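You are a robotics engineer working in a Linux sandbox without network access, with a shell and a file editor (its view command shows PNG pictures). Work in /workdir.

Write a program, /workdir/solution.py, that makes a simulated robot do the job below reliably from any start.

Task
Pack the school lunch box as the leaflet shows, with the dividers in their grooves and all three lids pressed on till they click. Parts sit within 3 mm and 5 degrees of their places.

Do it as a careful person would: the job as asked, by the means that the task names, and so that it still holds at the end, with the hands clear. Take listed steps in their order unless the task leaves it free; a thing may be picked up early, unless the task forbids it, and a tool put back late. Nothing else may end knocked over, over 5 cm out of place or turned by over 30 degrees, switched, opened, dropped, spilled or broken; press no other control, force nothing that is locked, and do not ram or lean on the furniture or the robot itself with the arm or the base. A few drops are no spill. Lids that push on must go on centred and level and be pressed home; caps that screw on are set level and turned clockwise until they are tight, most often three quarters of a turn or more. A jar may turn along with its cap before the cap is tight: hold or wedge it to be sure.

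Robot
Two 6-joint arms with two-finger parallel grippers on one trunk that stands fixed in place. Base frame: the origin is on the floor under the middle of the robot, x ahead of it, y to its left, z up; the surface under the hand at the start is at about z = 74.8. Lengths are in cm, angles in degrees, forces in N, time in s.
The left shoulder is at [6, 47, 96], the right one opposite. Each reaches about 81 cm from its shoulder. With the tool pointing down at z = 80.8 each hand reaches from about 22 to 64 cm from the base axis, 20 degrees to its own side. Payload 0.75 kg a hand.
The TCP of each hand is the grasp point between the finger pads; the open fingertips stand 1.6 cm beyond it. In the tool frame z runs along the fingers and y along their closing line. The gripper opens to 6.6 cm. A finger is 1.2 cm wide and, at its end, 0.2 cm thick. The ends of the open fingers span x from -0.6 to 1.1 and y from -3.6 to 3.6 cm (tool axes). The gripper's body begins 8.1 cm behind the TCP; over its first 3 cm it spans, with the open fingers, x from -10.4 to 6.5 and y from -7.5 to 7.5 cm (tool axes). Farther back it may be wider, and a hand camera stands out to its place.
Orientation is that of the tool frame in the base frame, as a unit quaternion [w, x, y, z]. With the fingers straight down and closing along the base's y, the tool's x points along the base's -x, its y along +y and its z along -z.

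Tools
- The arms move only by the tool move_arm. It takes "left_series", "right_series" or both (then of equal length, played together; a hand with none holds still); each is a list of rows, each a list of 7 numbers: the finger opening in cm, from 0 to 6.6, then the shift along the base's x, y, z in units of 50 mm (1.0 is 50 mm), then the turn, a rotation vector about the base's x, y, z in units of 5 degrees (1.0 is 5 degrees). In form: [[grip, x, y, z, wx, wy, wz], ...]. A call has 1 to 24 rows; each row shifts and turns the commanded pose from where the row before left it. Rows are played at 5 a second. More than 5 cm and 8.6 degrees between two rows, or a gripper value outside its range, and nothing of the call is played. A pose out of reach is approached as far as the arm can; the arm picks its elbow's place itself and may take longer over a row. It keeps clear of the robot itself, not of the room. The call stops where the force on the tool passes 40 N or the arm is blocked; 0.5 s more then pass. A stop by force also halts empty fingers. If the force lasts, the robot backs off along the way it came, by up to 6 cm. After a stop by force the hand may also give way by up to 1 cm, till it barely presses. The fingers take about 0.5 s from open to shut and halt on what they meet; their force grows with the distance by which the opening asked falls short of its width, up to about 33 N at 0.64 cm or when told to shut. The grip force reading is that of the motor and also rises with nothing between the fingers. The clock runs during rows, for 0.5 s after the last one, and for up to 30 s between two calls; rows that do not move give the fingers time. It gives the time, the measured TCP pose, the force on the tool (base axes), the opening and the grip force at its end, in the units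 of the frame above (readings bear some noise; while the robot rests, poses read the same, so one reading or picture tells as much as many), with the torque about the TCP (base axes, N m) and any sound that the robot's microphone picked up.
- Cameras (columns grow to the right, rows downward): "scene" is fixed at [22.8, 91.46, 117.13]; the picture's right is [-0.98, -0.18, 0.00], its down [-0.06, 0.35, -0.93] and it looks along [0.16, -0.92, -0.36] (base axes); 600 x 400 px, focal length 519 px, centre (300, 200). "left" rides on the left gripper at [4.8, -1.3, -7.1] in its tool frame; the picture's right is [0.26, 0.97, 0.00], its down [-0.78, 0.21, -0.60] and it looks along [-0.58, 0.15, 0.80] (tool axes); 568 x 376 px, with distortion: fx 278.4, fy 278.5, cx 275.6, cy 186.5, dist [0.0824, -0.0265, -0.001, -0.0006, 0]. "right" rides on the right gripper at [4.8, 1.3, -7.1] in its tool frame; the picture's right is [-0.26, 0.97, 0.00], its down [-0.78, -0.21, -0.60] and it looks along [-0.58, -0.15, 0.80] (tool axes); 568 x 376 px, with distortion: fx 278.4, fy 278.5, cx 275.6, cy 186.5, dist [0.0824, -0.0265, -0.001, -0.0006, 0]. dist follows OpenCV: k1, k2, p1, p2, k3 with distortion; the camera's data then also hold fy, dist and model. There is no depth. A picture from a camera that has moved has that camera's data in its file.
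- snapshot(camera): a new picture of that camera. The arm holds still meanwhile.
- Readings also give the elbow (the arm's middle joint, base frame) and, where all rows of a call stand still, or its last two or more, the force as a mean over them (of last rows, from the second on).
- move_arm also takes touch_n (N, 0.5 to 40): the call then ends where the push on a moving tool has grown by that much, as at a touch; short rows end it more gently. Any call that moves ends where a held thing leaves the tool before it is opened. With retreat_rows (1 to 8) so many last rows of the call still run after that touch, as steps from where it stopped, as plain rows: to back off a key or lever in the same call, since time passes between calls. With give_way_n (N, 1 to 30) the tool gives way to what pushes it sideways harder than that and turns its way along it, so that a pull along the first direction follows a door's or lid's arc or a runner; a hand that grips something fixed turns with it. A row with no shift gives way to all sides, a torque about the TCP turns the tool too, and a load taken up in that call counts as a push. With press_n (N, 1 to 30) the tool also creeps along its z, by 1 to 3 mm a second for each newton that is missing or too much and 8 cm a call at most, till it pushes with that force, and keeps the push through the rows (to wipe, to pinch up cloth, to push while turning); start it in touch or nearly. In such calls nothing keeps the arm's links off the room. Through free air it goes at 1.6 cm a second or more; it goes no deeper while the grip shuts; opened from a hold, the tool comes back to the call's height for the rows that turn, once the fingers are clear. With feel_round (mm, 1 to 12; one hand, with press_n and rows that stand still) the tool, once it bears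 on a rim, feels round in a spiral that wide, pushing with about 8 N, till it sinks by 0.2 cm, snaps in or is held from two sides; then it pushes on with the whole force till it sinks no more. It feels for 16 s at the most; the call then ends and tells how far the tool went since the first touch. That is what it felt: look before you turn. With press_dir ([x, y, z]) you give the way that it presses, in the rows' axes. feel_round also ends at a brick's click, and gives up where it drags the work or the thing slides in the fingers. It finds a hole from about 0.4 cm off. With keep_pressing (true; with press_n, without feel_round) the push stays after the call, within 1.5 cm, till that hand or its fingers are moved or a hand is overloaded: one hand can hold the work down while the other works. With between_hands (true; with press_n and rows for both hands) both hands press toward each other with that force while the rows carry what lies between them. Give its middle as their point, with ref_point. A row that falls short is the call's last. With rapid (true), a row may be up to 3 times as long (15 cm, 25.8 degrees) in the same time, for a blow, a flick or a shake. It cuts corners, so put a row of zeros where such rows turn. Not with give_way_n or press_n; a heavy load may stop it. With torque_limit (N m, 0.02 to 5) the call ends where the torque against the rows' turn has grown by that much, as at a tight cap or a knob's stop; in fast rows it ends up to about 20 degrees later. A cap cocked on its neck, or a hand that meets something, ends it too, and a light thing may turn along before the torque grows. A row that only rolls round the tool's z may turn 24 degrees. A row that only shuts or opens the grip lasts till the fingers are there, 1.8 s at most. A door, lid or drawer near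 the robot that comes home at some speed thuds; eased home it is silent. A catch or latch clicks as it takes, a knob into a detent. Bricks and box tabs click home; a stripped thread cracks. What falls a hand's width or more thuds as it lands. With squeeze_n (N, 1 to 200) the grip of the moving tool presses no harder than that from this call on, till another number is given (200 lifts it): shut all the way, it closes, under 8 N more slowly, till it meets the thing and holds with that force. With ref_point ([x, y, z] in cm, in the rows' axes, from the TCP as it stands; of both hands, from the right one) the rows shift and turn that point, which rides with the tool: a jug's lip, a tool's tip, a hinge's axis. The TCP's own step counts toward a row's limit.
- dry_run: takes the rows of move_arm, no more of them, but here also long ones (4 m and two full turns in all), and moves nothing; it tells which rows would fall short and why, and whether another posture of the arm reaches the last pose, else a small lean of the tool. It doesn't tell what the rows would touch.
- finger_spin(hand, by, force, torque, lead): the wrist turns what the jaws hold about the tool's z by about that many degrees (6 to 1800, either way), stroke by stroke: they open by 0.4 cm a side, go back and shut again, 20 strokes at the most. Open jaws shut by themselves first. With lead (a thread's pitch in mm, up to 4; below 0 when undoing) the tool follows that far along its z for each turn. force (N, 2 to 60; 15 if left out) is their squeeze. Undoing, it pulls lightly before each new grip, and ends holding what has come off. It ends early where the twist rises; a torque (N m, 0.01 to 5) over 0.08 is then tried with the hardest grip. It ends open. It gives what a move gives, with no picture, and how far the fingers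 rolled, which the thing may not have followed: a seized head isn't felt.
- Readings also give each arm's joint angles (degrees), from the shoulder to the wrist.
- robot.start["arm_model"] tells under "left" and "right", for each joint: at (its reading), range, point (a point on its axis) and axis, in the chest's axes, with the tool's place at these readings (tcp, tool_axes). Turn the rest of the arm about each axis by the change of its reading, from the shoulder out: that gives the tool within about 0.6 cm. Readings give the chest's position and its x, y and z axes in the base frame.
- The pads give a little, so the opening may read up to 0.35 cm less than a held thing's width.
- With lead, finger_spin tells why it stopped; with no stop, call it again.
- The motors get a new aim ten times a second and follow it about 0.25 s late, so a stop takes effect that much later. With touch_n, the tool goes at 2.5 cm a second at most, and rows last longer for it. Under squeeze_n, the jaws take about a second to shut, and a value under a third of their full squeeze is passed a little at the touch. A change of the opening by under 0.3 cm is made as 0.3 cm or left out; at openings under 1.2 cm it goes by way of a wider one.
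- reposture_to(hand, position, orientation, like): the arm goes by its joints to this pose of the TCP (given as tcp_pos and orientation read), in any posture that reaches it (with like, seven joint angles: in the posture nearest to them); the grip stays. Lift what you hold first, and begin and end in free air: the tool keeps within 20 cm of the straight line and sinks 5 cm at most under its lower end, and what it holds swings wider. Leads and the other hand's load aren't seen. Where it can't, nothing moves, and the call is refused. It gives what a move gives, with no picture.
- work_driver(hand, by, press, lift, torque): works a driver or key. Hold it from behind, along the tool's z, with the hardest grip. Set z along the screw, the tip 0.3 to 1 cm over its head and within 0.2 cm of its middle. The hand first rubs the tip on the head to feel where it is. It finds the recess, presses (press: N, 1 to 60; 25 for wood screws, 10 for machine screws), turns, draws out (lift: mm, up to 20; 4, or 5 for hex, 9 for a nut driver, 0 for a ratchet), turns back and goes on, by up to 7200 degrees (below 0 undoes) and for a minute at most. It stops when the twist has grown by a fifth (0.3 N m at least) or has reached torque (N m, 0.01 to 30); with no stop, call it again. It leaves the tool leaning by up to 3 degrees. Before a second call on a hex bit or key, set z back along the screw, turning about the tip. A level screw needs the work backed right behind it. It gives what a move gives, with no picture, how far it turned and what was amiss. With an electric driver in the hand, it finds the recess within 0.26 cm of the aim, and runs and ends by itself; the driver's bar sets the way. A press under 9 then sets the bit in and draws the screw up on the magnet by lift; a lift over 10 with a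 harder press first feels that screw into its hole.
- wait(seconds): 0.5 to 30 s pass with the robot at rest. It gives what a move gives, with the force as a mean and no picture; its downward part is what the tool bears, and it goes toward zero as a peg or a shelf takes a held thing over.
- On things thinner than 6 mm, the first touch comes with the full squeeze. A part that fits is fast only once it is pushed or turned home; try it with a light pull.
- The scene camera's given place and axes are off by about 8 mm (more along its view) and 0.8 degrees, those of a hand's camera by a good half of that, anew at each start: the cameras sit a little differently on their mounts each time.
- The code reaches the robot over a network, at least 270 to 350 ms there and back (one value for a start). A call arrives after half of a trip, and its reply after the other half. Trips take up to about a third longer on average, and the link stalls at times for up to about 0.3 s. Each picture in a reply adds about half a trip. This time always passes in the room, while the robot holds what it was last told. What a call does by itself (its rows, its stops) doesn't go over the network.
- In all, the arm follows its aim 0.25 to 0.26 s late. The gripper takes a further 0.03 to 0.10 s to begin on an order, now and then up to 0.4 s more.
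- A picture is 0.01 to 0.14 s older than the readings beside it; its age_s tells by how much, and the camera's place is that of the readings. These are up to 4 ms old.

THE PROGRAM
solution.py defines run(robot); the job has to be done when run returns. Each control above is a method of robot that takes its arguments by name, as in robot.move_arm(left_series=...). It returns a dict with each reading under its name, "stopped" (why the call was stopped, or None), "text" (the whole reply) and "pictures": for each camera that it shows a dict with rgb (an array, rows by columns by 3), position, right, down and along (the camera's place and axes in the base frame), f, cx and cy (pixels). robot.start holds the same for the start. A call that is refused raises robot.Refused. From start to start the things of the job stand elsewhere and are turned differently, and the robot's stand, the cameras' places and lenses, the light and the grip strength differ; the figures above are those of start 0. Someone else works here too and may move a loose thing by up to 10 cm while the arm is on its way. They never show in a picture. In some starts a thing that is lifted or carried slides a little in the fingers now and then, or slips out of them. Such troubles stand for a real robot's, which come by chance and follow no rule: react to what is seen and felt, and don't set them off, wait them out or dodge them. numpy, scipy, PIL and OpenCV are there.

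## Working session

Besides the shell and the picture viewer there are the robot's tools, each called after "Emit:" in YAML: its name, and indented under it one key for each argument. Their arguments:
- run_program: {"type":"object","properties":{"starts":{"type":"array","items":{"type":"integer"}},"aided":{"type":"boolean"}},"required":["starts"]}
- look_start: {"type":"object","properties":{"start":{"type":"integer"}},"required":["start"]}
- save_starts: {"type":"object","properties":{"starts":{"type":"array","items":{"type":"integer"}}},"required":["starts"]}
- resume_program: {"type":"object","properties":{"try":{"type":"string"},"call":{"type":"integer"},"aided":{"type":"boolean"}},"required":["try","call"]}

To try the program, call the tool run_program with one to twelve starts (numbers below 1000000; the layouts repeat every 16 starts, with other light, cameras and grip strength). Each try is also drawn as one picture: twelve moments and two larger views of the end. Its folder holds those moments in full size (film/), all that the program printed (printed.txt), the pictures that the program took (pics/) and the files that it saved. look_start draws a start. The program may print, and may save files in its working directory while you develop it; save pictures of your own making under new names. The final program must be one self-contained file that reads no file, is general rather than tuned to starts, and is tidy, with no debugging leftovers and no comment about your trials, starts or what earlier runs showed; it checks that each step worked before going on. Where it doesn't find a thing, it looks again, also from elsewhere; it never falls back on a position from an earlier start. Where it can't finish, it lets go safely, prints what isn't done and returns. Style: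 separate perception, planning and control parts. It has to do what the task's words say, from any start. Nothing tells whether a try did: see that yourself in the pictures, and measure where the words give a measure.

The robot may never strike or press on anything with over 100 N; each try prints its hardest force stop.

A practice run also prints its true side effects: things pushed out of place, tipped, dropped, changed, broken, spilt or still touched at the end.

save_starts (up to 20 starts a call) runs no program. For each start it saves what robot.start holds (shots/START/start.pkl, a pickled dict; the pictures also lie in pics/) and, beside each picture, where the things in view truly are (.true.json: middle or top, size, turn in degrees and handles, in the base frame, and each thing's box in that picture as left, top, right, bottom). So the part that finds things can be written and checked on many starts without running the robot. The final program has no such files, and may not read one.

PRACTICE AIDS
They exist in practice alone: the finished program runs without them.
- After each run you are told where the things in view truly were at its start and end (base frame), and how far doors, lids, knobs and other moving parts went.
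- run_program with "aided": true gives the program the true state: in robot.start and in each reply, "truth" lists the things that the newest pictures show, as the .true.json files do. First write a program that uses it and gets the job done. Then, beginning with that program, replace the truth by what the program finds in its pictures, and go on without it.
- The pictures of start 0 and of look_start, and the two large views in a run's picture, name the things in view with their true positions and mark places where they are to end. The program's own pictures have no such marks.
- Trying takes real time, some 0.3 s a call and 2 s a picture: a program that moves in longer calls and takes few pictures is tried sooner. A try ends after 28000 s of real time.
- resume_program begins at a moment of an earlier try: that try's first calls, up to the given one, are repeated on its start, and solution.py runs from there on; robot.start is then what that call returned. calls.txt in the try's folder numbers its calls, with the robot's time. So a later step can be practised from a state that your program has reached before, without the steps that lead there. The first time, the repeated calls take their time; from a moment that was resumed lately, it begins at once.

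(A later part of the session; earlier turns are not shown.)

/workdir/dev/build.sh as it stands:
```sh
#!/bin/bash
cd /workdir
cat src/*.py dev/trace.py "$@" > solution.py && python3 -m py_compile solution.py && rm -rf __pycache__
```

```bash
cd /workdir; cat src/j_job.py
```

```text
# =============================================================================
# The job
# =============================================================================
class Step:
    """A step of the leaflet: a kind, and its place in the box, whose x points away from the robot."""

    def __init__(self, kind, x, y, z, yaw=0, on=BOX, closed=None):
        self.kind, self.local, self.on, self.closed = kind, flat_pose(x, y, z, yaw), on, closed
        self.thing = self.aim = None
        self.done = self.stale = False
        self.tries = self.shifts = self.presses = self.clicks = 0


def leaflet():
    on_block, on_pot = BOX_FLOOR + FREEZER_BLOCK.height, BOX_FLOOR + POT_LID_SEAT
    return [Step(LONG_DIVIDER, 0, 3.6, BOX_FLOOR), Step(LONG_DIVIDER, 0, -3.6, BOX_FLOOR, 180),
            Step(SHORT_DIVIDER, 0, 7.125, BOX_FLOOR, 90), Step(SHORT_DIVIDER, 0, -7.125, BOX_FLOOR, 90),
            Step(FREEZER_BLOCK, 0, 0, BOX_FLOOR),
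            Step(SANDWICH, 3.5, 0, on_block), Step(SANDWICH, -3.5, 0, on_block),
            Step(PURPLE_POT, 3.83, 7.13, BOX_FLOOR), Step(YELLOW_POT, -3.83, 7.13, BOX_FLOOR),
            Step(PURPLE_LID, 3.83, 7.13, on_pot, on=PURPLE_POT, closed=CLOSED_PURPLE_POT),
            Step(YELLOW_LID, -3.83, 7.13, on_pot, on=YELLOW_POT, closed=CLOSED_YELLOW_POT),
            Step(MUFFIN, 3.83, -7.13, BOX_FLOOR), Step(SATSUMA, -3.83, -7.13, BOX_FLOOR),
            Step(BOX_LID, 0, 0, 3.9, 90)]


class Job:
    """Works through the leaflet. Each move is chosen by what was last seen, so that mishaps are made good."""
    MOVES = 24  # at most, for one step
    PRESSES = [(10, 15, 20, 26), (26, 33), (42,), (50,)]

    def __init__(self, robot):
        self.steps = leaflet()
        self.scene = Scene([step.kind for step in self.steps])
        self.mover = Mover(robot, self.scene)
        self.surveyor, self.handler = Surveyor(self.mover), Handler(self.mover)
        self.station = self.tray = self.origin = None
        self.shunned = []

    def work(self):
        self.persist(self.survey, "the things aren't to be found")
        for step in self.steps[:-1]:
            self.pack(step)
        for step in self.steps:
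            if step.on is BOX and step.kind not in DIVIDERS + (FREEZER_BLOCK, BOX_LID):
                self.check_again(step)
        self.pack(self.steps[-1])

    def persist(self, move, complaint):
        """Make one move after another till one tells that all is well."""
        for _ in range(self.MOVES):
            try:
                if move():
                    return
            except Trouble as trouble:
                print(f"Going on after a mishap: {trouble}.")
        raise Hopeless(complaint)

    def survey(self):
        self.surveyor.begin()
        stands = [thing.place for thing in self.scene.known() if thing.kind in DIVIDERS + (BOX_LID,)]
        if stands:
            self.tray = min(self.scene.mats, key=lambda mat: np.linalg.norm(mat.place - np.mean(stands, 0)))
        return bool(stands)

    def pack(self, step):
        self.persist(lambda: self.advance(step), f"the {step.kind.name} can't be put in its place")
        if step.kind in DIVIDERS:
            self.scene.fix(step.thing, step.local)
        sideways, _, turned, _ = self.goal(step).miss(step.thing)
        step.done = step.kind in LIDS or sideways < 0.3 and turned < 5
        if step.closed:
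            pot_step = self.step_of(step.on)
            pot_step.thing.kind, step.thing.sightings = step.closed, 0
            self.check_again(pot_step)

    def check_again(self, step):
        """Look anew at a packed thing, which later work may have nudged, and put it right."""
        step.stale, step.shifts = True, 0
        self.scene.belief.doubt(step.thing, [0.15, 0.15, 0, 0, 0, 1.0 * bool(step.kind.period)])
        self.pack(step)

    def step_of(self, kind):
        return next(step for step in self.steps if step.kind is kind)

    def goal(self, step):
        if step.on is BOX:
            return Goal(self.scene.box, step.local)
        return Goal(self.step_of(step.on).thing, pose(Z * POT_LID_SEAT))

    def free_things(self, kind):
        taken = [step.thing for step in self.steps]
        return [thing for thing in self.scene.parts if thing.kind is kind and thing not in taken]

    def advance(self, step):
        """Make the next move of a step; True once nothing is left to do."""
        self.free_hands(step)
        self.find_missing(step)
        if not self.settle_box(step):
            return False
        step.thing = step.thing or self.choose(step)
        thing, goal = step.thing, self.goal(step)
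        sideways, _, turned, _ = goal.miss(thing)
        if step.stale:
            step.stale = False
            self.handler.inspect(thing)
        elif self.scene.holder(thing) or not goal.seats(thing):
            self.bring(step)
        elif thing.parent is not goal.base:
            self.scene.belief.attach(thing, goal.base)
        elif thing.kind in LIDS:
            return self.close(step)
        elif thing.kind not in DIVIDERS and (sideways > 0.19 + 0.015 * step.shifts or turned > 3.5) and step.shifts < 5:
            self.correct(step)
        else:
            return True
        return False

    def carrying_cost(self, step, box_pose):
        """What it costs the hand that holds a step's thing to take it to its place in a box at some pose."""
        place = box_pose @ inverse(self.scene.box.pose) @ step.aim.pose
        stops = [place] + ([place @ step.aim.entry] if step.kind in DIVIDERS else [])
        return max(posture_cost(self.scene.holder(step.thing).side, stop @ inverse(step.thing.local), 2) for stop in stops)

    def on_its_way(self, step):
        """Whether a step's thing is held so that the hand can take it to its place."""
        return step.tries and self.scene.holder(step.thing) and self.carrying_cost(step, self.scene.box.pose) < np.inf

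    def free_hands(self, step):
        """Put back what is held and isn't worth another try. A divider, which doesn't stand by itself, is kept."""
        for arm in self.mover.arms.values():
            if arm.hand.held and arm.hand.held.kind not in DIVIDERS and not self.on_its_way(step):
                self.put_back(arm)

    def find_missing(self, step):
        """Look for whatever has gone from its place. For what this step needs, doubt at last all that lies outside the box."""
        scene = self.scene
        for thing in [thing for thing in scene.things if thing.doubtful]:
            self.surveyor.look_for([thing], thing.place)
        for things in ([scene.box], [self.goal(step).base], [step.thing] if step.thing else self.free_things(step.kind)):
            loose = [part for part in scene.parts if not part.parent and part.kind not in DIVIDERS]
            for sought in (things, things + loose, things):
                if not any(thing.sightings for thing in things):
                    self.surveyor.look_for(list(dict.fromkeys(sought)))
            if not any(thing.sightings for thing in things):
                raise Hopeless(f"the {things[0].kind.name} isn't to be seen")

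    def settle_box(self, step):
        """Bring the box to where both arms reach well, or the one that holds a divider; True once it stands there."""
        scene, box = self.scene, self.scene.box
        if self.on_its_way(step):
            return True
        if len(scene.free_sides()) < 2:
            self.station = plan_station(scene, lambda poses: [min(self.carrying_cost(step, at), 100) for at in poses],
                                        self.shunned)
        elif self.station is None or gap(box.pose, self.station)[0] > 2.5:
            tasks = [(task.kind, [thing.pose for thing in [task.thing] + self.free_things(task.kind)
                                  if thing and thing.sightings], task.local) for task in self.steps if not task.done]
            self.station = plan_station(scene, functools.partial(task_costs, scene, [task for task in tasks if task[1]]),
                                        self.shunned)
        else:
            return True
        if gap(box.pose, self.station)[0] < 0.1:
            return True
        try:
            if self.clear(lane(box, self.station)):
                self.handler.drag(self.station)
        except Stuck:
            self.shunned, self.station = self.shunned + [self.station], None
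            raise
        return False

    def choose(self, step):
        def cost(thing):
            grasp = plan_grasp(self.scene, thing, thing.pose, self.goal(step).pose)
            return grasp.cost if grasp else 100 + transfer_costs(thing.kind, thing.pose, self.goal(step).pose)[0]
        things = [thing for thing in self.free_things(step.kind) if thing.sightings]
        return min(things, key=cost) if len(things) > 1 else things[0]

    def keep_free(self):
        """The areas where nothing is to be set down."""
        return [footprint(MAT, self.tray.pose), lane(self.scene.box, self.station)]

    def move_to(self, thing, spot, grasp):
        self.origin = Goal(None, thing.pose @ grasp.first_turn)
        if self.handler.take(thing, grasp):
            self.handler.set_down(self.mover.arms[grasp.side], Goal(None, spot @ grasp.last_turn), 2.0)

    def put_back(self, arm):
        self.handler.set_down(arm, self.origin, 2.0)

    def clear(self, area, sparing=None):
        """Set aside one of the things in an area; True if there is none."""
        things = [thing for thing in in_the_way(self.scene, area) if thing is not sparing]
        plans = [(plan_rest(self.scene, thing, self.station @ self.step_of(thing.kind).local, self.keep_free() + [area],
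                            gone=[self.scene.box, *self.scene.packed()], no_way_on=2.5 * EXTRA_MOVE), thing)
                 for thing in things]
        if plans:
            (_, spot, grasp), thing = min(plans, key=lambda plan: plan[0][0])
            if grasp is None:
                raise Stuck(f"the {thing.kind.name} is in the way and can't be set aside")
            self.move_to(thing, spot, grasp)
        return not plans

    def bring(self, step):
        """Take a step's thing to its place, or make a move that gets it within reach."""
        thing, goal, scene = step.thing, self.goal(step), self.scene
        if not scene.holder(thing):
            step.tries = 0
            grasp = plan_grasp(scene, thing, thing.pose, goal.pose)
            if thing.kind not in DIVIDERS and self.prepare(thing, goal, grasp):
                return
            if grasp is None:
                self.shunned, self.station = self.shunned + [scene.box.pose], None
                raise Trouble(f"the {thing.kind.name} can't be reached")
            self.origin, step.aim = Goal(thing.parent, thing.local @ grasp.first_turn), goal.turned(grasp.last_turn)
            if thing.kind in DIVIDERS:
                step.aim = Slot(scene.box, step.aim.local, thing.kind)
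            if not self.handler.take(thing, grasp):
                return
            step.tries = self.MOVES if thing.kind in DIVIDERS else 3
        arm = self.mover.arms[scene.holder(thing).side]
        step.clicks, step.shifts, step.tries = self.handler.clicks, 0, max(step.tries - 1, 0)
        if thing.kind in DIVIDERS:
            self.handler.slot_in(arm, step.aim)
        else:
            over = 1.3 if thing.kind in LIDS else BOX.height + 0.6 - step.local[2, 3]
            self.handler.set_down(arm, step.aim, over)
        self.handler.inspect(thing)

    def prepare(self, thing, goal, grasp):
        """Where a grasp is poor or there is none, make a move that allows a better one; False if none does."""
        scene, cost = self.scene, grasp.cost if grasp else np.inf
        if cost < 9:
            return False
        relayed, spot, first = plan_rest(scene, thing, goal.pose, self.keep_free())
        if relayed < NO_WAY_ON and relayed + EXTRA_MOVE + fall_cost(2.3) * (thing.kind is FREEZER_BLOCK) < cost:
            self.move_to(thing, spot, first)
            return True
        return grasp is None and self.unblock(thing, goal)

    def unblock(self, thing, goal):
        """Make a move for a thing that can't be gripped, or can't be handed on; False if there is none."""
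        scene = self.scene
        if plan_grasp(scene, thing, thing.pose, thing.pose):
            loose = [part for part in scene.known() if part.kind not in DIVIDERS + (BOX, BOX_LID) and not part.parent]
            relayed, spot, _ = plan_rest(scene, thing, goal.pose, self.keep_free(), loose)
            areas = [footprint(thing.kind, spot, margin=margin) for margin in (2.5, 5)] if relayed < NO_WAY_ON else []
        elif thing.kind is FREEZER_BLOCK and handling_costs(thing.kind, thing.pose)[0] > 12:
            point, shift = plan_draw(thing)
            if self.clear(footprint(thing.kind, thing.pose, shifted(thing.pose, shift), margin=2.0), thing):
                self.handler.slide(thing, point, Goal(None, shifted(thing.pose @ pose(point), shift)), 1.5)
            return True
        else:
            areas = []
        areas += [footprint(thing.kind, thing.pose, margin=margin) for margin in (3, 7)]
        return not all(self.clear(area, thing) for area in areas)

    def correct(self, step):
        """Shift a thing that stands in its compartment, but not close enough to its place."""
        thing, goal = step.thing, self.goal(step).nearest(step.thing)
        step.shifts, step.tries = step.shifts + 1, 0
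        if thing.kind is FREEZER_BLOCK:
            self.handler.slide(thing, Z * thing.kind.height, goal, 0.09)
            return
        grasp = plan_shift(self.scene, thing, goal.pose)
        if grasp:
            self.origin = goal.turned(grasp.last_turn)
            self.handler.shift(thing, grasp, self.origin)

    def close(self, step):
        """Press a lid that lies on centred and level; True once it has clicked."""
        if self.handler.clicks > step.clicks:
            return True
        if step.presses >= len(self.PRESSES):
            step.presses = 0
            self.bring(step)
            return False
        step.presses += 1
        self.handler.press(step.thing, self.PRESSES[step.presses - 1])
        self.handler.inspect(step.thing)
        return False

    def stand_back(self):
        """Set down whatever is held, and take both hands away."""
        for arm in self.mover.arms.values():
            for move in [self.put_back] * bool(arm.hand.held) + [self.mover.park]:
                try:
                    move(arm)
                except (Trouble, self.mover.robot.Refused) as trouble:
                    print(f"While standing back, {trouble}.")


def run(robot):
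    job = Job(robot)
    try:
        job.work()
    except (Hopeless, robot.Refused) as trouble:
        print(f"Giving up: {trouble}.")
    job.stand_back()
    left = [step.kind.name for step in job.steps if not step.done]
    print("Not done: " + ", ".join(left) + "." if left else "The lunch box is packed and closed.")
```

```bash
cd /workdir; cat src/i_skills.py
```

```text
# =============================================================================
# Control: looking, taking, setting down and pressing
# =============================================================================
class Trouble(Exception):
    """A step didn't work out."""


class Stuck(Trouble):
    """There is no plan for a move."""


class Hopeless(Exception):
    """The job can't be finished."""


def other(side):
    return SIDES[1 - SIDES.index(side)]


class Mover:
    """Moves the two arms about without touching anything, and takes their pictures."""

    def __init__(self, robot, scene):
        self.robot, self.scene = robot, scene
        self.arms = {side: Arm(robot, hand) for side, hand in scene.hands.items()}

    def check(self, arm, stopped):
        if stopped and "left the tool" in stopped and arm.hand.held:
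            self.miss_load(arm)
        if stopped:
            raise Trouble(f"the {arm.side} arm was stopped ({stopped})")

    def miss_load(self, arm):
        """The held thing is gone: it will have to be looked for."""
        thing, arm.hand.held = arm.hand.held, None
        self.scene.belief.attach(thing, None)
        thing.lose()
        raise Trouble(f"the {thing.kind.name} slipped out of the fingers")

    def go(self, arm, tool, pace=1.0):
        self.check(arm, arm.go(tool, pace))

    def arrive(self, arm, tool, pace, free=True, tolerance=0.12):
        """Go to a pose, and again while the readings tell that the soft joints fell short of it."""
        for _ in range(4):
            self.check(arm, arm.go(tool, pace, free=free))
            miss = (arm.pose - tool)[:3, 3]
            if np.linalg.norm(miss[:2]) < tolerance and abs(miss[2]) < (0.2 if free else 0.4):
                return
        if free and np.linalg.norm(miss) > 0.6:
            raise Trouble(f"the {arm.side} hand doesn't get to its aim")

    def cruising_height(self, arm, tool):
        """The TCP's height at which the hand and its load pass over everything."""
        tops = [apply(thing.pose, thing.kind.wire)[:, 2].max() for thing in self.scene.known()
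                if not self.scene.holder(thing)]
        points = np.vstack([solid.corners for solid in gripper(OPEN)])
        if arm.hand.held:
            points = np.vstack([points, apply(arm.hand.held.local, arm.hand.held.kind.wire)])
        return max(tops + [TABLE + 6.2]) + 1.8 - (points @ tool[2, :3]).min()

    def rise(self, arm, height=0.0):
        height = max(height, self.cruising_height(arm, arm.pose))
        stopped = arm.pose[2, 3] < height - 0.5 and arm.go(shifted(arm.pose, Z * (height - arm.pose[2, 3])), 1.5)
        if arm.adrift and arm.pose[2, 3] > height - 3:
            arm.anchor()
        self.check(arm, stopped)

    def make_ready(self, arm):
        """Lift a hand clear and, if it is empty, open it so that its camera sees well."""
        self.rise(arm)
        if not arm.hand.held and arm.grip < OPEN:
            arm.set_grip(OPEN, squeeze_n=200)

    def travel(self, arm, tool):
        """Go up, over and down to a pose; the other arm makes way if it has to."""
        height = max(self.cruising_height(arm, arm.pose), self.cruising_height(arm, tool))
        self.rise(arm, height)
        over = shifted(tool, Z * max(0, height - tool[2, 3]))
        idle = self.arms[other(arm.side)]
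        if not self.keeps_off(arm, (self.route(arm, over) or []) + [tool]):
            self.park(idle)
        self.fly(arm, over)
        if over[2, 3] > tool[2, 3]:
            self.go(arm, tool, 1.5)

    def keeps_off(self, arm, path):
        idle = self.arms[other(arm.side)]
        return all(arms_apart(arm.side, step, idle.side, idle.pose) for step in path[::-2])

    def route(self, arm, goal):
        """A free way to a pose: the direct one, a curved one, one that draws the hand in first or a higher one; or None."""
        obstacles, home = Obstacles(self.scene), SHOULDERS[arm.side] + (32, -8 * np.sign(SHOULDERS[arm.side][1]), 0)
        for (share, lift), bulge in itertools.product([(0, 0), (0.25, 0), (0.5, 0), (0.25, 6), (0.6, 8), (1, 10)], (0, 9)):
            ends = [shifted(end, share * (home - end[:3, 3]) * [1, 1, 0] + Z * lift) for end in (arm.pose, goal)]
            middle = sweep(arm.side, *ends, bulge)
            if middle and all(obstacles.clearance(step, OPEN) > 0.3 for step in middle[1:-1:2]):
                path = line(arm.pose, ends[0])[:-1] + middle + line(ends[1], goal)[1:]
                if np.abs(np.diff([joints_for(arm.side, step) for step in path], axis=0)).max() < 60:
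                    return path
        return None

    def fly(self, arm, goal):
        path = self.route(arm, goal)
        if path is None:
            raise Trouble(f"the {arm.side} arm has no free way")
        self.check(arm, arm.follow(path, 2.5 if arm.hand.held else 3.5))

    def park(self, arm):
        home = plan_park(arm.hand)
        if gap(arm.pose, home)[0] > 2:
            self.rise(arm)
            self.fly(arm, home)

    def view(self, arm):
        picture = Picture(self.robot.snapshot(camera=arm.side)["pictures"][arm.side])
        arm.read_camera(picture)
        self.scene.belief.doubt(arm.hand.flex, [0.03, 0.03, 0.03, 0.06, 0.06, 0.06])
        return View(self.scene, picture, arm.hand.camera)

    def view_from(self, arm, tool):
        """The view from a pose, or None if the arm can't get there."""
        if (posture_cost(arm.side, tool, 0) > 4 or tool[2, 3] < self.cruising_height(arm, tool) + 1
                or Obstacles(self.scene).clearance(tool, OPEN) < 1):
            return None
        self.make_ready(arm)
        if self.route(arm, tool) is None:
            return None
        self.travel(arm, tool)
        return self.view(arm)


class Surveyor:
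    """Finds the things, and how the arms' readings are off."""
    ROUND_THE_BOX = [(34, 5, 10), (26, 37, 5), (26, -38, 10), (30, -13, -10), (24, 0, 25), (32, 42, 22),
                     (27, 17, -5), (30, -53, 20), (33, -23, 25), (34, 0, 25), (30, 17, 28), (38, 0, 25),
                     (37, 20, 30), (37, -20, 30), (43, 0, 22), (43, 30, 25), (43, -30, 25)]

    def __init__(self, mover):
        self.mover, self.scene = mover, mover.scene
        self.middle = None

    def begin(self):
        for arm in self.mover.arms.values():
            self.mover.park(arm)
        first = self.find_box()
        for side in (first, other(first)):
            self.calibrate(self.mover.arms[side])
        self.middle = self.scene.box.place
        table_map, views, kept = TableMap(), self.views(self.scene.parts), []
        for view, target in views:
            table_map.add(view)
            kept.append((view, target))
            if len(kept) > 5 and self.scene.settle_mats(table_map):
                census = Census(self.scene, self.scene.parts)
                return any(census.add(*entry) for entry in itertools.chain(kept, views))
        raise Trouble("the board and the tray aren't to be seen")

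    def find_box(self):
        box = self.scene.box
        box.sightings = 0
        for (x, y), swing, side in itertools.product([(46, 0), (46, 20), (46, -20), (58, 0), (34, 0)], (0, 35), SIDES):
            arm = self.mover.arms[side]
            view = self.mover.view_from(arm, viewpoint(arm.hand, np.array([x, y, TABLE]), 42, swing, 12, 150))
            if view and self.scene.search(view, box, np.array([x, y]), 35):
                return side
        raise Trouble("the box isn't to be seen")

    def calibrate(self, arm):
        """Pictures of the box from several sides tell where the hand's camera and fingers truly are."""
        pictures, sightings, located = [], 0, False
        for distance, swing, lean in self.ROUND_THE_BOX:
            view = self.mover.view_from(arm, viewpoint(arm.hand, self.scene.box.place + Z, distance, swing, lean))
            if view:
                sightings += bool(self.scene.follow(view, self.scene.box))
                pictures.append(view.picture)
                located = located or (len(pictures) > 3 and self.scene.locate_fingers(arm.hand, pictures))
            if sightings > 4 and located:
                return
        if sightings < 2:
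            raise Trouble(f"the {arm.side} hand can't be calibrated on the box")

    def views(self, sought, near=None):
        """Frozen views of the table from one place after another, and what each is aimed at."""
        for side, tool, target in plan_views(self.scene, self.middle, near):
            view = self.mover.view_from(self.mover.arms[side], tool)
            if view:
                for thing in [thing for thing in self.scene.tracked() if thing not in sought]:
                    self.scene.track(view, thing)
                yield view.frozen(), target

    def look_for(self, things, near=None):
        """Look till the places of some things are certain, or there is nowhere else to look from."""
        census = Census(self.scene, things)
        any(census.add(*entry) for entry in self.views(things, near))


class Handler:
    """Takes things, sets them down, drags and presses them."""
    CLOSE_BY = [(24, 0, 0), (26, 0, 12), (30, 0, 20), (36, 0, 25), (42, 0, 25)]

    def __init__(self, mover):
        self.mover, self.scene, self.arms = mover, mover.scene, mover.arms

    @property
    def clicks(self):
        return sum(arm.clicks for arm in self.arms.values())

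    def look(self, arm, thing, afresh=False):
        """Track the box, a thing and its neighbours; whether the thing showed, or None if the picture can't tell."""
        view, scene = self.mover.view(arm), self.scene
        near = [part for part in scene.tracked() if np.linalg.norm(part.place - thing.place) < part.kind.radius + 11]
        seen = {part: scene.follow(view, part) for part in dict.fromkeys([scene.box, thing, *near])}
        if afresh and scene.reconsider(view, thing):
            return True
        return seen[thing]

    def inspect(self, thing):
        """Look at a thing from above with the free hands, and from more sides if that leaves doubt."""
        verdicts = []
        for arm in self.arms.values():
            self.mover.make_ready(arm)
            if arm.hand.held:
                self.mover.park(arm)
        for turned, side in itertools.product((0, 45, -45), self.scene.free_sides()):
            arm = self.arms[side]
            tools = [viewpoint(arm.hand, thing.middle, distance, swing + turned, lean, 150)
                     for distance, swing, lean in self.CLOSE_BY]
            tool = next((tool for tool in tools if posture_cost(arm.side, tool, 0) < 3), None)
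            if tool is not None:
                self.mover.travel(arm, tool)
                verdicts.append(self.look(arm, thing))
            if abs(verdicts.count(True) - verdicts.count(False)) > 1:
                break
        if verdicts.count(True) <= verdicts.count(False):
            self.lose(thing)

    def lose(self, thing):
        thing.lose()
        raise Trouble(f"the {thing.kind.name} isn't where it should be")

    def post(self, arm, points):
        """Bring the idle hand to where it can watch, unless it sees well enough already."""
        idle = self.arms[other(arm.side)]
        tool = plan_post(self.scene, idle.hand, arm.hand, points)
        if tool is None:
            self.mover.park(idle)
            return None
        distance, angle = gap(idle.pose, tool)
        if distance > 1.5 or angle > 5:
            self.mover.rise(idle)
            if not self.mover.keeps_off(idle, self.mover.route(idle, tool) or []):
                self.mover.park(idle)
            self.mover.fly(idle, tool)
        return idle

    def close_in(self, thing, grasp):
        """Bring the open fingers round a thing, looking twice on the way; False if the grasp no longer fits."""
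        arm, planned, verdicts = self.arms[grasp.side], grasp.tool_on(thing), []
        thing.grips_tried.append(planned)
        self.mover.rise(arm)
        arm.set_grip(grasp.opening, squeeze_n=200)
        self.mover.travel(arm, shifted(planned, Z * RISE))
        for height in (thing.kind.height + 1.2 - apply(grasp.hold, FINGERTIP)[2], 0):
            verdicts.append(self.look(arm, thing, afresh=not verdicts and thing.kind is LONG_DIVIDER and not thing.parent))
            if verdicts[-1] is False or verdicts == [None, None]:
                self.lose(thing)
            tool = grasp.tool_on(thing)
            distance, angle = gap(tool, planned)
            if distance > 1.5 or angle > 10 or Obstacles(self.scene, [thing]).clearance(tool, grasp.opening) < -0.2:
                return False
            self.mover.arrive(arm, shifted(tool, Z * height), 1.0)
        return True

    def shut(self, arm, thing, grasp):
        grip = GRIPS[thing.kind]
        arm.set_grip(0, 9 if grip.squeeze < 20 else 4, squeeze_n=grip.squeeze)
        if not max(grip.width - 0.7 - 0.6 * grip.spare, 0.08) < arm.hand.opening < grip.width + 0.45:
            arm.set_grip(grasp.opening, 4)
            self.lose(thing)

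    def take(self, thing, grasp, lift=2.0):
        """Grip a thing and lift it; False if that has to be planned anew."""
        arm = self.arms[grasp.side]
        if not self.close_in(thing, grasp):
            return False
        self.shut(arm, thing, grasp)
        off = step_of(grasp.hold @ inverse(arm.pose) @ thing.pose @ grasp.first_turn) * [1, 0, 1, 0, 1, 0]
        askew = abs(grasp.hold[2, 1])
        self.scene.belief.reset(thing, arm.hand.tool, inverse(grasp.hold) @ nudge(off),
                                [0.12, 0.05 + 1.5 * askew, 0.12, 0.6 + 40 * askew, 1.5, 0.6])
        arm.hand.held = thing
        self.mover.go(arm, shifted(arm.pose, Z * lift), 0.7)
        self.check_hold(arm)
        if lift > 1:
            self.look(arm, thing)
        return True

    def check_hold(self, arm):
        """The opening tells whether the held thing is still there."""
        if arm.hand.opening < max(GRIPS[arm.hand.held.kind].width - 2, 0.05):
            self.mover.miss_load(arm)

    def watch(self, arm, watcher):
        self.check_hold(arm)
        for viewer in filter(None, (arm, watcher)):
            self.look(viewer, arm.hand.held)

    def servo(self, arm, goal, offset, tolerance, watcher):
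        """Bring the held thing to a pose in a goal's frame, by what both cameras show."""
        thing = arm.hand.held
        lever = DEG * thing.kind.radius * (1 if thing.kind.period else 0.5)
        for attempt in range(7):
            self.watch(arm, watcher)
            miss = step_of(inverse(goal.pose @ offset) @ thing.pose)
            if max(np.abs(miss[:2]).max(), abs(miss[2]) / 3, np.abs(miss[3:]).max() * lever) < tolerance * 1.15 ** attempt:
                return
            if np.linalg.norm(miss[:2]) > 1.5:
                break
            self.mover.go(arm, goal.pose @ offset @ inverse(thing.local), 0.5)
        raise Trouble(f"the {thing.kind.name} can't be lined up with its place")

    def carry(self, arm, goal, offset):
        """Take the held thing to a pose in a goal's frame, where the other hand can watch it."""
        thing, box = arm.hand.held, self.scene.box
        for attempt in range(4):
            tool = goal.pose @ offset @ inverse(thing.local)
            if not within_reach(arm.side, tool):
                break
            self.mover.travel(arm, shifted(tool, Z * max(self.mover.cruising_height(arm, tool) - tool[2, 3], 0)))
            sights = [apply(goal.pose @ offset, thing.kind.wire)] + [apply(box.pose, BOX.wire)] * (thing.kind is BOX_LID)
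            watcher = goal.base and self.post(arm, np.vstack(sights)[::10])
            sightings = box.sightings
            self.watch(arm, watcher)
            tool = goal.pose @ offset @ inverse(thing.local)
            if goal.base and box.sightings == sightings and not attempt:
                self.inspect(box)
            elif np.linalg.norm((tool - arm.pose)[:2, 3]) < 1.5:
                self.mover.go(arm, tool)
                return watcher
        raise Trouble(f"the {thing.kind.name} can't be brought to its place")

    def let_go(self, arm, goal, fall):
        """Open the fingers a little and draw them up; the thing is then believed at its goal's height."""
        thing, grip = arm.hand.held, GRIPS[arm.hand.held.kind]
        off = step_of(inverse(goal.pose) @ thing.pose) * [1, 1, 0, 0, 0, 1]
        arm.set_grip(min(grip.release, arm.hand.opening + 1.3), 5)
        arm.hand.held = None
        slack = 0.12 + 0.1 * fall
        self.scene.belief.reset(thing, goal.base, goal.local @ nudge(off), [slack, slack, 0.06, 0.7, 0.7, 1 + fall])
        self.mover.go(arm, shifted(arm.pose, Z * 3.0), 0.7)
        self.mover.rise(arm)

    def set_down(self, arm, goal, over):
        """Lower the held thing from a height over its goal as far as the fingers fit, and let go."""
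        thing, grip = arm.hand.held, GRIPS[arm.hand.held.kind]
        watcher = self.carry(arm, goal, pose(Z * over))
        if goal.base:
            self.servo(arm, goal, pose(Z * over), 0.1 if thing.kind in LIDS else 0.15, watcher)
        fall = min(Obstacles(self.scene).drop(goal.pose @ inverse(thing.local), grip.release), over)
        if goal.base and fall + 0.6 < over and thing.kind not in LIDS:
            self.mover.go(arm, goal.pose @ pose(Z * (fall + 0.5)) @ inverse(thing.local), 0.7)
            self.servo(arm, goal, pose(Z * (fall + 0.5)), 0.1, watcher)
        self.mover.arrive(arm, goal.pose @ pose(Z * (fall + 0.05)) @ inverse(thing.local), 0.4, free=False)
        if goal.base and thing.kind is BOX_LID:
            self.seat(arm, goal, watcher)
        self.let_go(arm, goal, fall)

    def seat(self, arm, goal, watcher):
        """See that the held lid has gone over the rim all round; if it rides on the rim, work it about a little."""
        lid, round_about = arm.hand.held, ring(0.3, -0.25, 10)
        for _ in range(2):
            self.scene.belief.doubt(self.scene.box, [0.1, 0.1, 0, 0, 0, 0.3])
            self.scene.belief.doubt(lid, [0, 0, 0.05, 0, 0.7, 0])
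            self.watch(arm, watcher)
            _, height, _, tilt = goal.miss(lid)
            if height + 8 * tilt * DEG < 0.5:
                return
            tools = [goal.pose @ pose(shift) @ inverse(lid.local) for shift in [*round_about, round_about[0], Z * -0.1]]
            self.mover.check(arm, arm.follow([arm.pose] + tools, 0.12, False))
        raise Trouble(f"the {lid.kind.name} rides on the rim")

    def shift(self, thing, grasp, goal):
        """Put right a thing that stands a little off its goal. The joints' readings are fine enough for so short a way."""
        if self.take(thing, grasp, 0.15):
            arm = self.arms[grasp.side]
            self.mover.arrive(arm, goal.pose @ pose(Z * 0.1) @ inverse(thing.local), 0.4, free=False, tolerance=0.06)
            self.let_go(arm, goal, 0)
            self.inspect(thing)

    def slot_in(self, arm, slot):
        """Put a divider in its grooves. If it goes in beside them, the next try aims the other way."""
        thing, box = arm.hand.held, self.scene.box
        watcher = self.carry(arm, slot, slot.entry)
        self.servo(arm, slot, slot.entry, 0.1, watcher)
        tools = [slot.pose @ slot.tipped(*step) @ inverse(thing.local) for step in
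                 [(0.65, -0.15, 0.7), (0.65, 0.25, 0.7), (0.33, 0.33, 0.75), (0, 0.38, 0.9), (0, 0.33, 1.6)]]
        self.mover.go(arm, tools[0], 0.4)
        self.mover.check(arm, arm.follow([arm.pose] + tools[1:], 0.15, False))
        box.local = shifted(box.local, slot.pose[:3, :3] @ slot.outward * 0.3)
        self.scene.belief.doubt(box, [0.2, 0.2, 0, 0, 0, 0.7])
        self.scene.belief.doubt(thing, [0.05, 0, 0.05, 0, 1.0, 0])
        self.watch(arm, watcher)
        _, asides, heights = slot.ends(thing).T
        if np.ptp(heights) > 0.6 or heights.mean() > slot.RIM - 1.0 or np.abs(asides).max() > 0.42:
            slot.aside = np.clip(slot.aside - np.clip(0.4 * asides.mean(), -0.15, 0.15), -0.35, 0.35)
            raise Trouble(f"the {thing.kind.name} missed its grooves")
        self.mover.check(arm, arm.go(shifted(arm.pose, Z * (0.1 - heights.mean())), 0.5, free=False))
        self.let_go(arm, slot, 0)

    def drag(self, goal):
        """Slide the box to a goal by one of its walls."""
        box, grasp = self.scene.box, plan_drag(self.scene, goal)
        if grasp is None:
            raise Stuck("the box can't be gripped")
        if not self.close_in(box, grasp):
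            return
        arm = self.arms[grasp.side]
        self.shut(arm, box, grasp)
        on_hand = inverse(arm.pose) @ box.pose
        stopped = arm.go(goal @ inverse(on_hand), 0.8, free=False)
        reached = arm.pose @ on_hand
        self.scene.belief.reset(box, None, flat_pose(*reached[:2, 3], TABLE, yaw_of(reached)), Scene.FLAT * [1, 1, 1, 1, 1, 0.6])
        arm.set_grip(grasp.opening, 4)
        self.mover.check(arm, stopped)
        self.inspect(box)

    def touch(self, thing, point):
        """Set the shut fingers of the better arm on a point of a thing's top."""
        plan = plan_touch(self.scene, apply(thing.pose, point), [thing])
        if plan is None:
            raise Trouble(f"the {thing.kind.name} can't be reached with a fingertip")
        arm, on_thing = self.arms[plan[0]], inverse(thing.pose) @ plan[1]
        self.mover.rise(arm)
        arm.set_grip(0, squeeze_n=200)
        self.mover.travel(arm, shifted(plan[1], Z * 1.5))
        if self.look(arm, thing) is False or gap(thing.pose @ on_thing, plan[1])[0] > 1.5:
            self.lose(thing)
        self.mover.arrive(arm, shifted(thing.pose @ on_thing, Z * 0.4), 0.5)
        self.mover.check(arm, arm.go(shifted(thing.pose @ on_thing, Z * -0.15), 0.3, free=False))
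        return arm

    def withdraw(self, arm):
        self.mover.go(arm, shifted(arm.pose, Z * 2.0), 0.7)
        self.mover.make_ready(arm)

    def press(self, lid, forces):
        """Press on the middle of a lid, harder each time, till it clicks."""
        arm, clicks = self.touch(lid, Z * lid.kind.height), self.clicks
        for force in forces:
            if arm.push(force) or self.clicks > clicks:
                break
        self.scene.belief.doubt(lid, [0.1, 0.1, 0.2, 1, 1, 0])
        self.scene.belief.doubt(lid.parent, [0.15, 0.15, 0, 0, 0, 0])
        self.withdraw(arm)

    def slide(self, thing, point, goal, tolerance):
        """Slide a flat thing along under a fingertip on a point of it, till that point is seen over a goal."""
        arm = self.touch(thing, point)
        start = apply(thing.pose, point)
        tip, way = apply(inverse(arm.pose), start), np.linalg.norm(goal.pose[:3, 3] - start)
        tool, stopped = shifted(arm.pose, Z * -(0.25 + 0.08 * way)), None
        for _ in range(6):
            at, before = apply(thing.pose, point), arm.pose
            shift = (goal.pose[:3, 3] - at) * [1, 1, 0]
            if stopped or np.linalg.norm(shift) < tolerance or np.linalg.norm((apply(before, tip) - at)[:2]) > 1.5:
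                break
            shift *= min(4 / np.linalg.norm(shift), 1)
            stopped = arm.follow(line(tool, shifted(tool, shift)), 0.6, False)
            tool, moved = shifted(tool, shift), (arm.pose - before)[:3, 3] * [1, 1, 0]
            thing.local = shifted(thing.local, moved @ (thing.parent.pose[:3, :3] if thing.parent else np.eye(3)))
            self.scene.belief.doubt(thing, Scene.FLAT * [1, 1, 0, 0, 0, 1] * min(0.3 + np.linalg.norm(shift) / 3, 2))
            self.look(arm, thing)
        self.scene.belief.doubt(thing, [0.2, 0.2, 0, 0, 0, 1])
        self.withdraw(arm)
        self.mover.check(arm, stopped)
        self.inspect(thing)
```

```bash
cd /workdir; cat src/h_control.py; cat dev/trace.py
```

```text
# =============================================================================
# Control: moving the arms
# =============================================================================
class Joints:
    """Sag and friction of an arm's soft joints, learnt from where the arm comes to rest."""
    STIFFNESS = np.array([2.0, 4.4, 3.9, 0.6, 1.2, 0.25])  # N m a degree
    FRICTION = np.array([0.19, 1.0, 0.38, 0.25, 0.35, 0.33])  # degrees by which a joint trails
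    STILL = np.array([0.05, 0.08, 0.12, 0.12, 0.12, 0.2])  # a smaller turn isn't asked for

    def __init__(self):
        self.terms = np.c_[[0, -0.1, 0.25, 0, 0, 0], self.FRICTION]
        self.spread = np.array([np.diag([0.5 * f, 0.15 * f]) ** 2 for f in self.FRICTION])

    @staticmethod
    def loading(angles):
        """How the arm's weight adds to each joint's sag, and by what factor it changes its friction."""
        _, points, axes = chain("left", angles)
        load = np.linalg.norm((points[3] + 8 * axes[5] - points[0])[:2]) / 50
        return np.array([0, 1.7 * load, 0, 0, 0, 0]), np.array([1, 0.28 + 0.9 * load, 1, 1, 1, 1])

    def aim(self, angles, senses):
        """The command under which joints that turn in those senses arrive at those angles."""
        sag, factors = self.loading(angles)
        return angles - sag - self.terms[:, 0] + self.terms[:, 1] * factors * senses

    def learn(self, angles, misses, senses, travel):
        factors = self.loading(angles)[1]
        for j, friction in enumerate(self.FRICTION):
            self.spread[j] += np.diag([0.03 + 0.15 * friction * min(travel / 40, 1), 0.01 * friction]) ** 2
            if senses[j]:
                row = np.array([1, -senses[j] * factors[j]])
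                gain = self.spread[j] @ row / (row @ self.spread[j] @ row + 0.13 ** 2)
                self.terms[j] += gain * np.clip(misses[j], -0.5, 0.5)
                self.spread[j] -= np.outer(gain, row @ self.spread[j])


def paced(costs):
    """Where along a path each row ends, if a row may cost one: gentle at both ends."""
    total = max(costs.sum(), 1e-6)
    count = int(total) + 3
    rows = np.arange(count)
    speeds = np.minimum(np.minimum((rows + 1) / 2, 0.15 * 2.0 ** (count - 1 - rows)), 1)
    while speeds.sum() < total:
        speeds = np.insert(speeds, len(speeds) // 2, 1)
    marks = np.cumsum(speeds) / speeds.sum() * total
    return np.interp(marks, np.r_[0, np.cumsum(costs)], np.arange(len(costs) + 1))


class Arm:
    """Moves one hand along true poses."""

    def __init__(self, robot, hand):
        self.robot, self.hand, self.side = robot, hand, hand.side
        self.joints = Joints()
        self.grip, self.adrift, self.clicks, self.mounts = OPEN, False, 0, []
        self.read(robot.start)
        self.command = tool_at(self.side, self.joints.aim(hand.flange.readings, 0))

    @property
    def pose(self):
        return self.hand.tool.pose

    def read(self, reply):
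        """The joint angles come rounded; the tool's place refines them."""
        self.reply = reply
        self.clicks += bool(re.search(r"heard:.*(snap|click)", reply["text"]))
        mirror = -1 if self.side == "left" else 1
        angles = np.array(reply[self.side + "_joint angles"])[[0, 1, 3, 4, 5, 6]] * [mirror, 1, 1, mirror, 1, mirror]
        place = tool_at(self.side, angles)[:3, 3]
        self.hand.read(angles + np.linalg.pinv(lever_arms(self.side, angles, place), 0.1)
                       @ (reply[self.side + "_tcp_pos"] - place))
        self.hand.opening = reply[self.side + "_gripper_width"]

    def read_camera(self, picture):
        """A picture's place tells the joint angles finely, once the first few have shown how it rides on the tool."""
        nominal = camera_mount(self.side)
        if len(self.mounts) < 10:
            self.mounts.append(step_of(inverse(tool_at(self.side, self.hand.flange.readings) @ nominal) @ picture.given))
        self.hand.read(joints_for(self.side, picture.given @ inverse(nominal @ nudge(np.mean(self.mounts, 0)))))

    def play(self, commands, **options):
        """Send commanded poses as rows; tells why they were stopped, if so."""
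        rows = []
        for command in commands:
            shift = command[:3, 3] - self.command[:3, 3]
            rotation = turn_vector(command[:3, :3] @ self.command[:3, :3].T)
            count = int(max(np.linalg.norm(shift) / 4.8, np.linalg.norm(rotation) / 8.4)) + 1
            rows += [[float(self.grip), *map(float, np.r_[shift, rotation] / 5 / count)]] * count
            self.command = command
        for part in np.array_split(np.array(rows), (len(rows) + 23) // 24):
            self.read(self.robot.move_arm(**{self.side + "_series": part.tolist()}, **options))
            stopped = self.reply["stopped"] or ("out of reach" if "hand out of reach" in self.reply["text"] else None)
            if stopped:
                return self.lose_command(stopped)
        return None

    def lose_command(self, reason):
        """The arm isn't where it was sent, so its commanded pose is only roughly known."""
        self.command, self.adrift = tool_at(self.side, self.hand.flange.readings), True
        return reason

    def follow(self, path, pace=3.5, free=True, **options):
        """Go along close true poses by so many cm a row, making up for sag and friction."""
        start = self.hand.flange.readings
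        joints = np.array([self.hand.readings_for(tool) for tool in path])
        steps = np.array([gap(a, b) for a, b in zip(path, path[1:])])
        costs = np.max([steps[:, 0] / pace, steps[:, 1] / (2.2 * pace),
                        np.abs(np.diff(joints, axis=0)).max(1) / (3 * pace)], axis=0)
        anchor, senses, commands = start.copy(), np.zeros(6), []
        for at in paced(costs):
            angles = np.array([np.interp(at, np.arange(len(path)), joint) for joint in joints.T])
            moving = np.abs(angles - anchor) > Joints.STILL
            senses[moving], anchor[moving] = np.sign(angles - anchor)[moving], angles[moving]
            commands.append(tool_at(self.side, self.joints.aim(angles, senses)))
        commands += [commands[-1]] * 2 + [tool_at(self.side, self.joints.aim(angles, 0))]
        stopped = self.play(commands, **options)
        if free and not stopped:
            if not self.adrift and gap(self.pose, path[-1])[0] > 1.7:
                self.adrift = True
                return "it fell short"
            misses = self.hand.flange.readings - angles
            self.joints.learn(angles, misses, senses * (not self.adrift), np.linalg.norm(angles - start))
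        return stopped

    def go(self, target, pace=1.0, **options):
        return self.follow(line(self.pose, target), pace, **options)

    def push(self, force):
        """Press straight down with about that force, and let up again."""
        angles = self.hand.flange.readings
        torques = -lever_arms(self.side, angles, tool_at(self.side, angles)[:3, 3])[2] / DEG / 100
        resting = self.joints.aim(angles, 0)
        loaded = self.joints.aim(angles, np.clip(torques * 20, -1, 1)) + force * torques / Joints.STIFFNESS
        shares = [0.25, 0.5, 0.7, 0.85, 1, 1, 1, 1]
        stopped = self.play([tool_at(self.side, resting + share * (loaded - resting)) for share in shares])
        self.play([tool_at(self.side, self.joints.aim(self.hand.flange.readings, 0))] * 2)
        return stopped

    def anchor(self):
        """Put the commanded pose at a known place again, as is needed after a stop."""
        command = tool_at(self.side, self.joints.aim(self.hand.flange.readings, 0))
        vector = turn_vector(command[:3, :3]) * DEG
        angle = np.linalg.norm(vector)
        try:
            self.read(self.robot.reposture_to(
                hand=self.side, position=command[:3, 3].tolist(), like=self.reply[self.side + "_joint angles"],
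                orientation=np.r_[np.cos(angle / 2), np.sin(angle / 2) * vector / angle].tolist()))
        except self.robot.Refused:
            return
        self.command, self.adrift = command, bool(self.reply["stopped"])

    def set_grip(self, opening, rows=3, **options):
        self.grip = opening
        return self.play([self.command] * rows, **options)


# ---------------------------------------------------------------- development tracing
import pickle, time, traceback
np.set_printoptions(precision=2, suppress=True, linewidth=200)
class Trace:
    NAMES={'lunch box':'teal lunch box','sandwich':'sandwich quarter','purple pot':'purple snack pot','yellow pot':'yellow snack pot','muffin':'chocolate muffin','box lid':'lunch box lid','closed purple pot':'purple snack pot','closed yellow pot':'yellow snack pot'}
    def __init__(s): s.f=open('notes.txt','w'); s.truth={}; s.log=[]; s.t=0; s.calls=0; s.depth=0; s.t0=time.time(); s.npic=0; s.scene=None
    def note(s,*a): print(f'{s.calls:4d} {s.t:5.0f}'+' '*s.depth,*a,file=s.f); s.f.flush()
    def take(s,r):
        names={t['name'] for t in r.get('truth',[])}
        for n in names: s.truth[n]=[t for t in r['truth'] if t['name']==n]
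    def true(s,thing):
        ts=s.truth.get(s.NAMES.get(thing.kind.name,thing.kind.name))
        return min(ts,key=lambda t:np.linalg.norm(np.array(t['centre'])-thing.middle)) if ts else None
    def rel(s,thing):
        t=s.true(thing); b=s.true(s.scene.box)
        if not t or not b: return ''
        B=flat_pose(*b['centre'][:2],74.8,b['yaw']+90)
        if thing is s.scene.box: return f"true {t['centre'][:2]} {t['yaw']+90:.0f} est {thing.place[:2]} {yaw_of(thing.pose):.1f}"
        L=inverse(s.scene.box.pose)@thing.pose
        return f"true {apply(inverse(B),t['centre'])} foot {t['foot_top_z'][0]-74.8:.1f} y{t['yaw']:.0f} t{t['tilt']} est {apply(inverse(s.scene.box.pose),thing.middle)} y{yaw_of(L):.1f} t{tilt_of(L):.1f}"
TR=Trace(); note=TR.note
class Spy:
    def __init__(s,robot): s.r=robot; s.start=robot.start; s.Refused=robot.Refused; TR.take(robot.start)
    def __getattr__(s,name):
        def call(**kw):
            r=getattr(s.r,name)(**kw); TR.calls+=name!='snapshot'; TR.t=r.get('t',TR.t); TR.take(r)
            if name=='snapshot': TR.npic+=1
            else:
                x=[l for l in r['text'].split('\n') if not l.startswith(('t:','left_','right_','chest','stops so','left joints allow','right joints allow')) and l.strip()]
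                if x: note('REPLY',' | '.join(x)[:330])
            return r
        return call
def short(v):
    if isinstance(v,Thing): return v.kind.name
    if isinstance(v,(Arm,Hand)): return v.side
    if isinstance(v,Grasp): y,l=yaw_and_lean(v.hold); return f'<{v.side} c{v.cost:.1f} at{v.hold[:2,3]} y{y:.0f} l{-l[1]:.0f} t{yaw_of(v.first_turn):.0f},{yaw_of(v.last_turn):.0f}>'
    if isinstance(v,Goal): return f'goal{v.local[:3,3]}'
    if isinstance(v,np.ndarray) and v.shape==(4,4): return f'P{v[:3,3]}'
    if isinstance(v,(list,tuple)): return '['+','.join(short(x) for x in v[:6])+']'
    if isinstance(v,(Scene,View)): return ''
    return str(v)[:60]
def traced(owner,name,after=None,head=True):
    f=owner[name] if isinstance(owner,dict) else getattr(owner,name); skip=0 if isinstance(owner,dict) else 1
    def g(*a,**k):
        if head: note(name,*[short(x) for x in a[skip:]]); TR.depth+=1
        try: r=f(*a,**k)
        except Exception as e:
            if head: TR.depth-=1; note('!!',name,repr(e)[:200])
            raise
        if head: TR.depth-=1
        if after: after(r,*a,**k)
        return r
    if isinstance(owner,dict): owner[name]=g
    else: setattr(owner,name,g)
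def _view(r,s,arm):
    _fits.clear()
    sc=s.scene; TR.scene=sc; d=r.picture.data
    TR.log.append(dict(side=arm.side,call=TR.calls,c={**d,'rgb':cv2.imencode('.png',np.asarray(d['rgb']))[1]},cam=arm.hand.camera.pose,
        tools={k:(h.tool.pose,h.opening) for k,h in sc.hands.items()},things=[(t.kind.name,t.pose,t.sightings) for t in sc.things],truth=dict(TR.truth),mats=[m.pose for m in sc.mats]))
traced(Mover,'view',_view,False)
_fits=[]
def _fit(r,*a,**k): _fits.append(r)
traced(View,'fit',_fit,False)
def _track(r,s,view,thing):
    f=_fits[-1] if len(_fits)==1 else max(_fits[-3:],key=lambda f:f.matched); n=len(_fits); _fits.clear()
    if r is False or (r is None and f.expected>=(20 if f.visible>.2 else 55)) or (r and s.holder(thing)):
        note(f'  #{len(TR.log)-1}',TR.log[-1]['side'][0],thing.kind.name,r,f'{f.matched}/{f.expected} v{f.visible:.2f}',TR.rel(thing) if r else '')
traced(Scene,'track',_track,False)
def _adopt(r,s,view,thing,c): _fits.clear(); note(f'  #{len(TR.log)-1} adopt',thing.kind.name,f'm{max(x[0] for x in c):.2f}',thing.place,f'y{yaw_of(thing.pose):.0f} t{tilt_of(thing.pose):.0f}',(TR.true(thing) or {}).get('centre',''))
traced(Scene,'adopt',_adopt,False)
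traced(Scene,'locate_fingers',lambda r,s,h,p:note('fingers',r,step_of(inverse(camera_mount(h.side))@h.camera.local)),False)
traced(TableMap,'mat',lambda r,*a:note('mat',r[0][:2,3],'%.0f %.2f'%(yaw_of(r[0]),r[1])),False)
traced(Scene,'settle_mats',lambda r,s,m:note('mats',r,'edges %.1f %.1f'%(s.near_edge,s.far_edge),[t['centre'] for n in ('white draining board','grey snack board') for t in TR.truth.get(n,[])]),False)
def _go(r,s,target,*a,**k):
    e=(s.pose-target)[:3,3]
    if np.abs(e).max()>.3: note('  go',s.side,'err',e,s.reply[s.side+'_ft_force'])
traced(Arm,'go',_go,False)
traced(Arm,'set_grip',lambda r,s,w,*a,**k:note('  grip',s.side,w,'->',s.hand.opening,s.reply[s.side+'_finger_force']) if w==0 else None,False)
traced(Arm,'push',lambda r,s,f:note('  push',f,s.pose[:3,3]),False)
traced(Arm,'anchor')
for n in ('take','set_down','slot_in','drag','shift','slide','press'): traced(Handler,n)
traced(Handler,'servo',lambda r,s,arm,goal,off,*a:note('  servo',step_of(inverse(goal.pose@off)@arm.hand.held.pose)),False)
traced(Handler,'seat')
_ends=Goal.ends
def ends(s,d):
    r=_ends(s,d)
    if TR.scene.holder(d): note('  ends',r.ravel(),TR.rel(d))
    return r
Goal.ends=ends
_let_go=Handler.let_go
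def let_go(s,arm,goal,fall):
    t=arm.hand.held
    if goal.base: s.mover.view(arm) if DEVLOOK else 0; note('LETGO',t.kind.name,'fall %.2f'%fall,TR.rel(t))
    _let_go(s,arm,goal,fall)
Handler.let_go=let_go; DEVLOOK=True
traced(Handler,'inspect',lambda r,s,t:note('INSPECT',t.kind.name,TR.rel(t)),False)
traced(Surveyor,'calibrate',lambda r,s,arm:note('offsets',arm.hand.flange.offsets,TR.rel(s.scene.box)))
def _census(ts):
    out=[]; b=TR.true(TR.scene.box)
    for t in ts:
        x=TR.true(t) if t.sightings else None
        if not x or not b: out.append((t.kind.name,t.sightings)); continue
        e=t.middle-x['centre']-np.r_[TR.scene.box.place[:2]-b['centre'][:2],0]
        if t.sightings<3 or np.linalg.norm(e[:2])>1.1 or abs(e[2])>.4 or abs(tilt_of(t.pose)-x['tilt'])>5: out.append((t.kind.name,t.sightings,str(e),round(tilt_of(t.pose)),x['tilt']))
    note('found',len(TR.log),out)
traced(Surveyor,'look_for',lambda r,s,ts,*a,**k:_census(ts))
traced(Surveyor,'begin',lambda r,s:_census(s.scene.parts),False)
traced(Job,'pack',lambda r,s,st:note('DONE',st.thing.kind.name,TR.rel(st.thing)),False)
for n in ('move_to','put_back'): traced(Job,n)
_print=print
def print(*a,**k):
    if 'file' not in k: note('PRINT',*a)
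    if 'file' in k or not str(a[0]).startswith('Going on'): _print(*a,**k)
_run=run
def run(robot):
    try: _run(Spy(robot))
    except Exception: note(traceback.format_exc()); _print('CRASH',traceback.format_exc()[-600:])
    finally:
        note('END real',round(time.time()-TR.t0),'cpu',round(time.process_time()),'pictures',TR.npic); pickle.dump(TR.log,open('log.pkl','wb')); pickle.dump(TR.moves,open('moves.pkl','wb'))
TR.moves=[]
_follow=Arm.follow
def follow(s,path,pace=3.5,free=True,**k):
    rec=dict(side=s.side,call=TR.calls,start=s.hand.flange.readings.copy(),target=s.hand.readings_for(path[-1]),terms=s.joints.terms.copy(),free=free,pace=pace,held=s.hand.held and s.hand.held.kind.name)
    play=s.play
    def p(commands,**o): rec['commands']=np.array([joints_for(s.side,c) for c in commands]); return play(commands,**o)
    s.play=p
    try: r=_follow(s,path,pace,free,**k)
    finally: del s.play
    rec.update(end=s.hand.flange.readings.copy(),stopped=r,force=s.reply[s.side+'_ft_force']); TR.moves.append(rec); return r
Arm.follow=follow
```

```bash
cd /workdir; bash dev/build.sh; mkdir -p backup/src_f; cp src/*.py backup/src_f/
```

```text
(no output)
```

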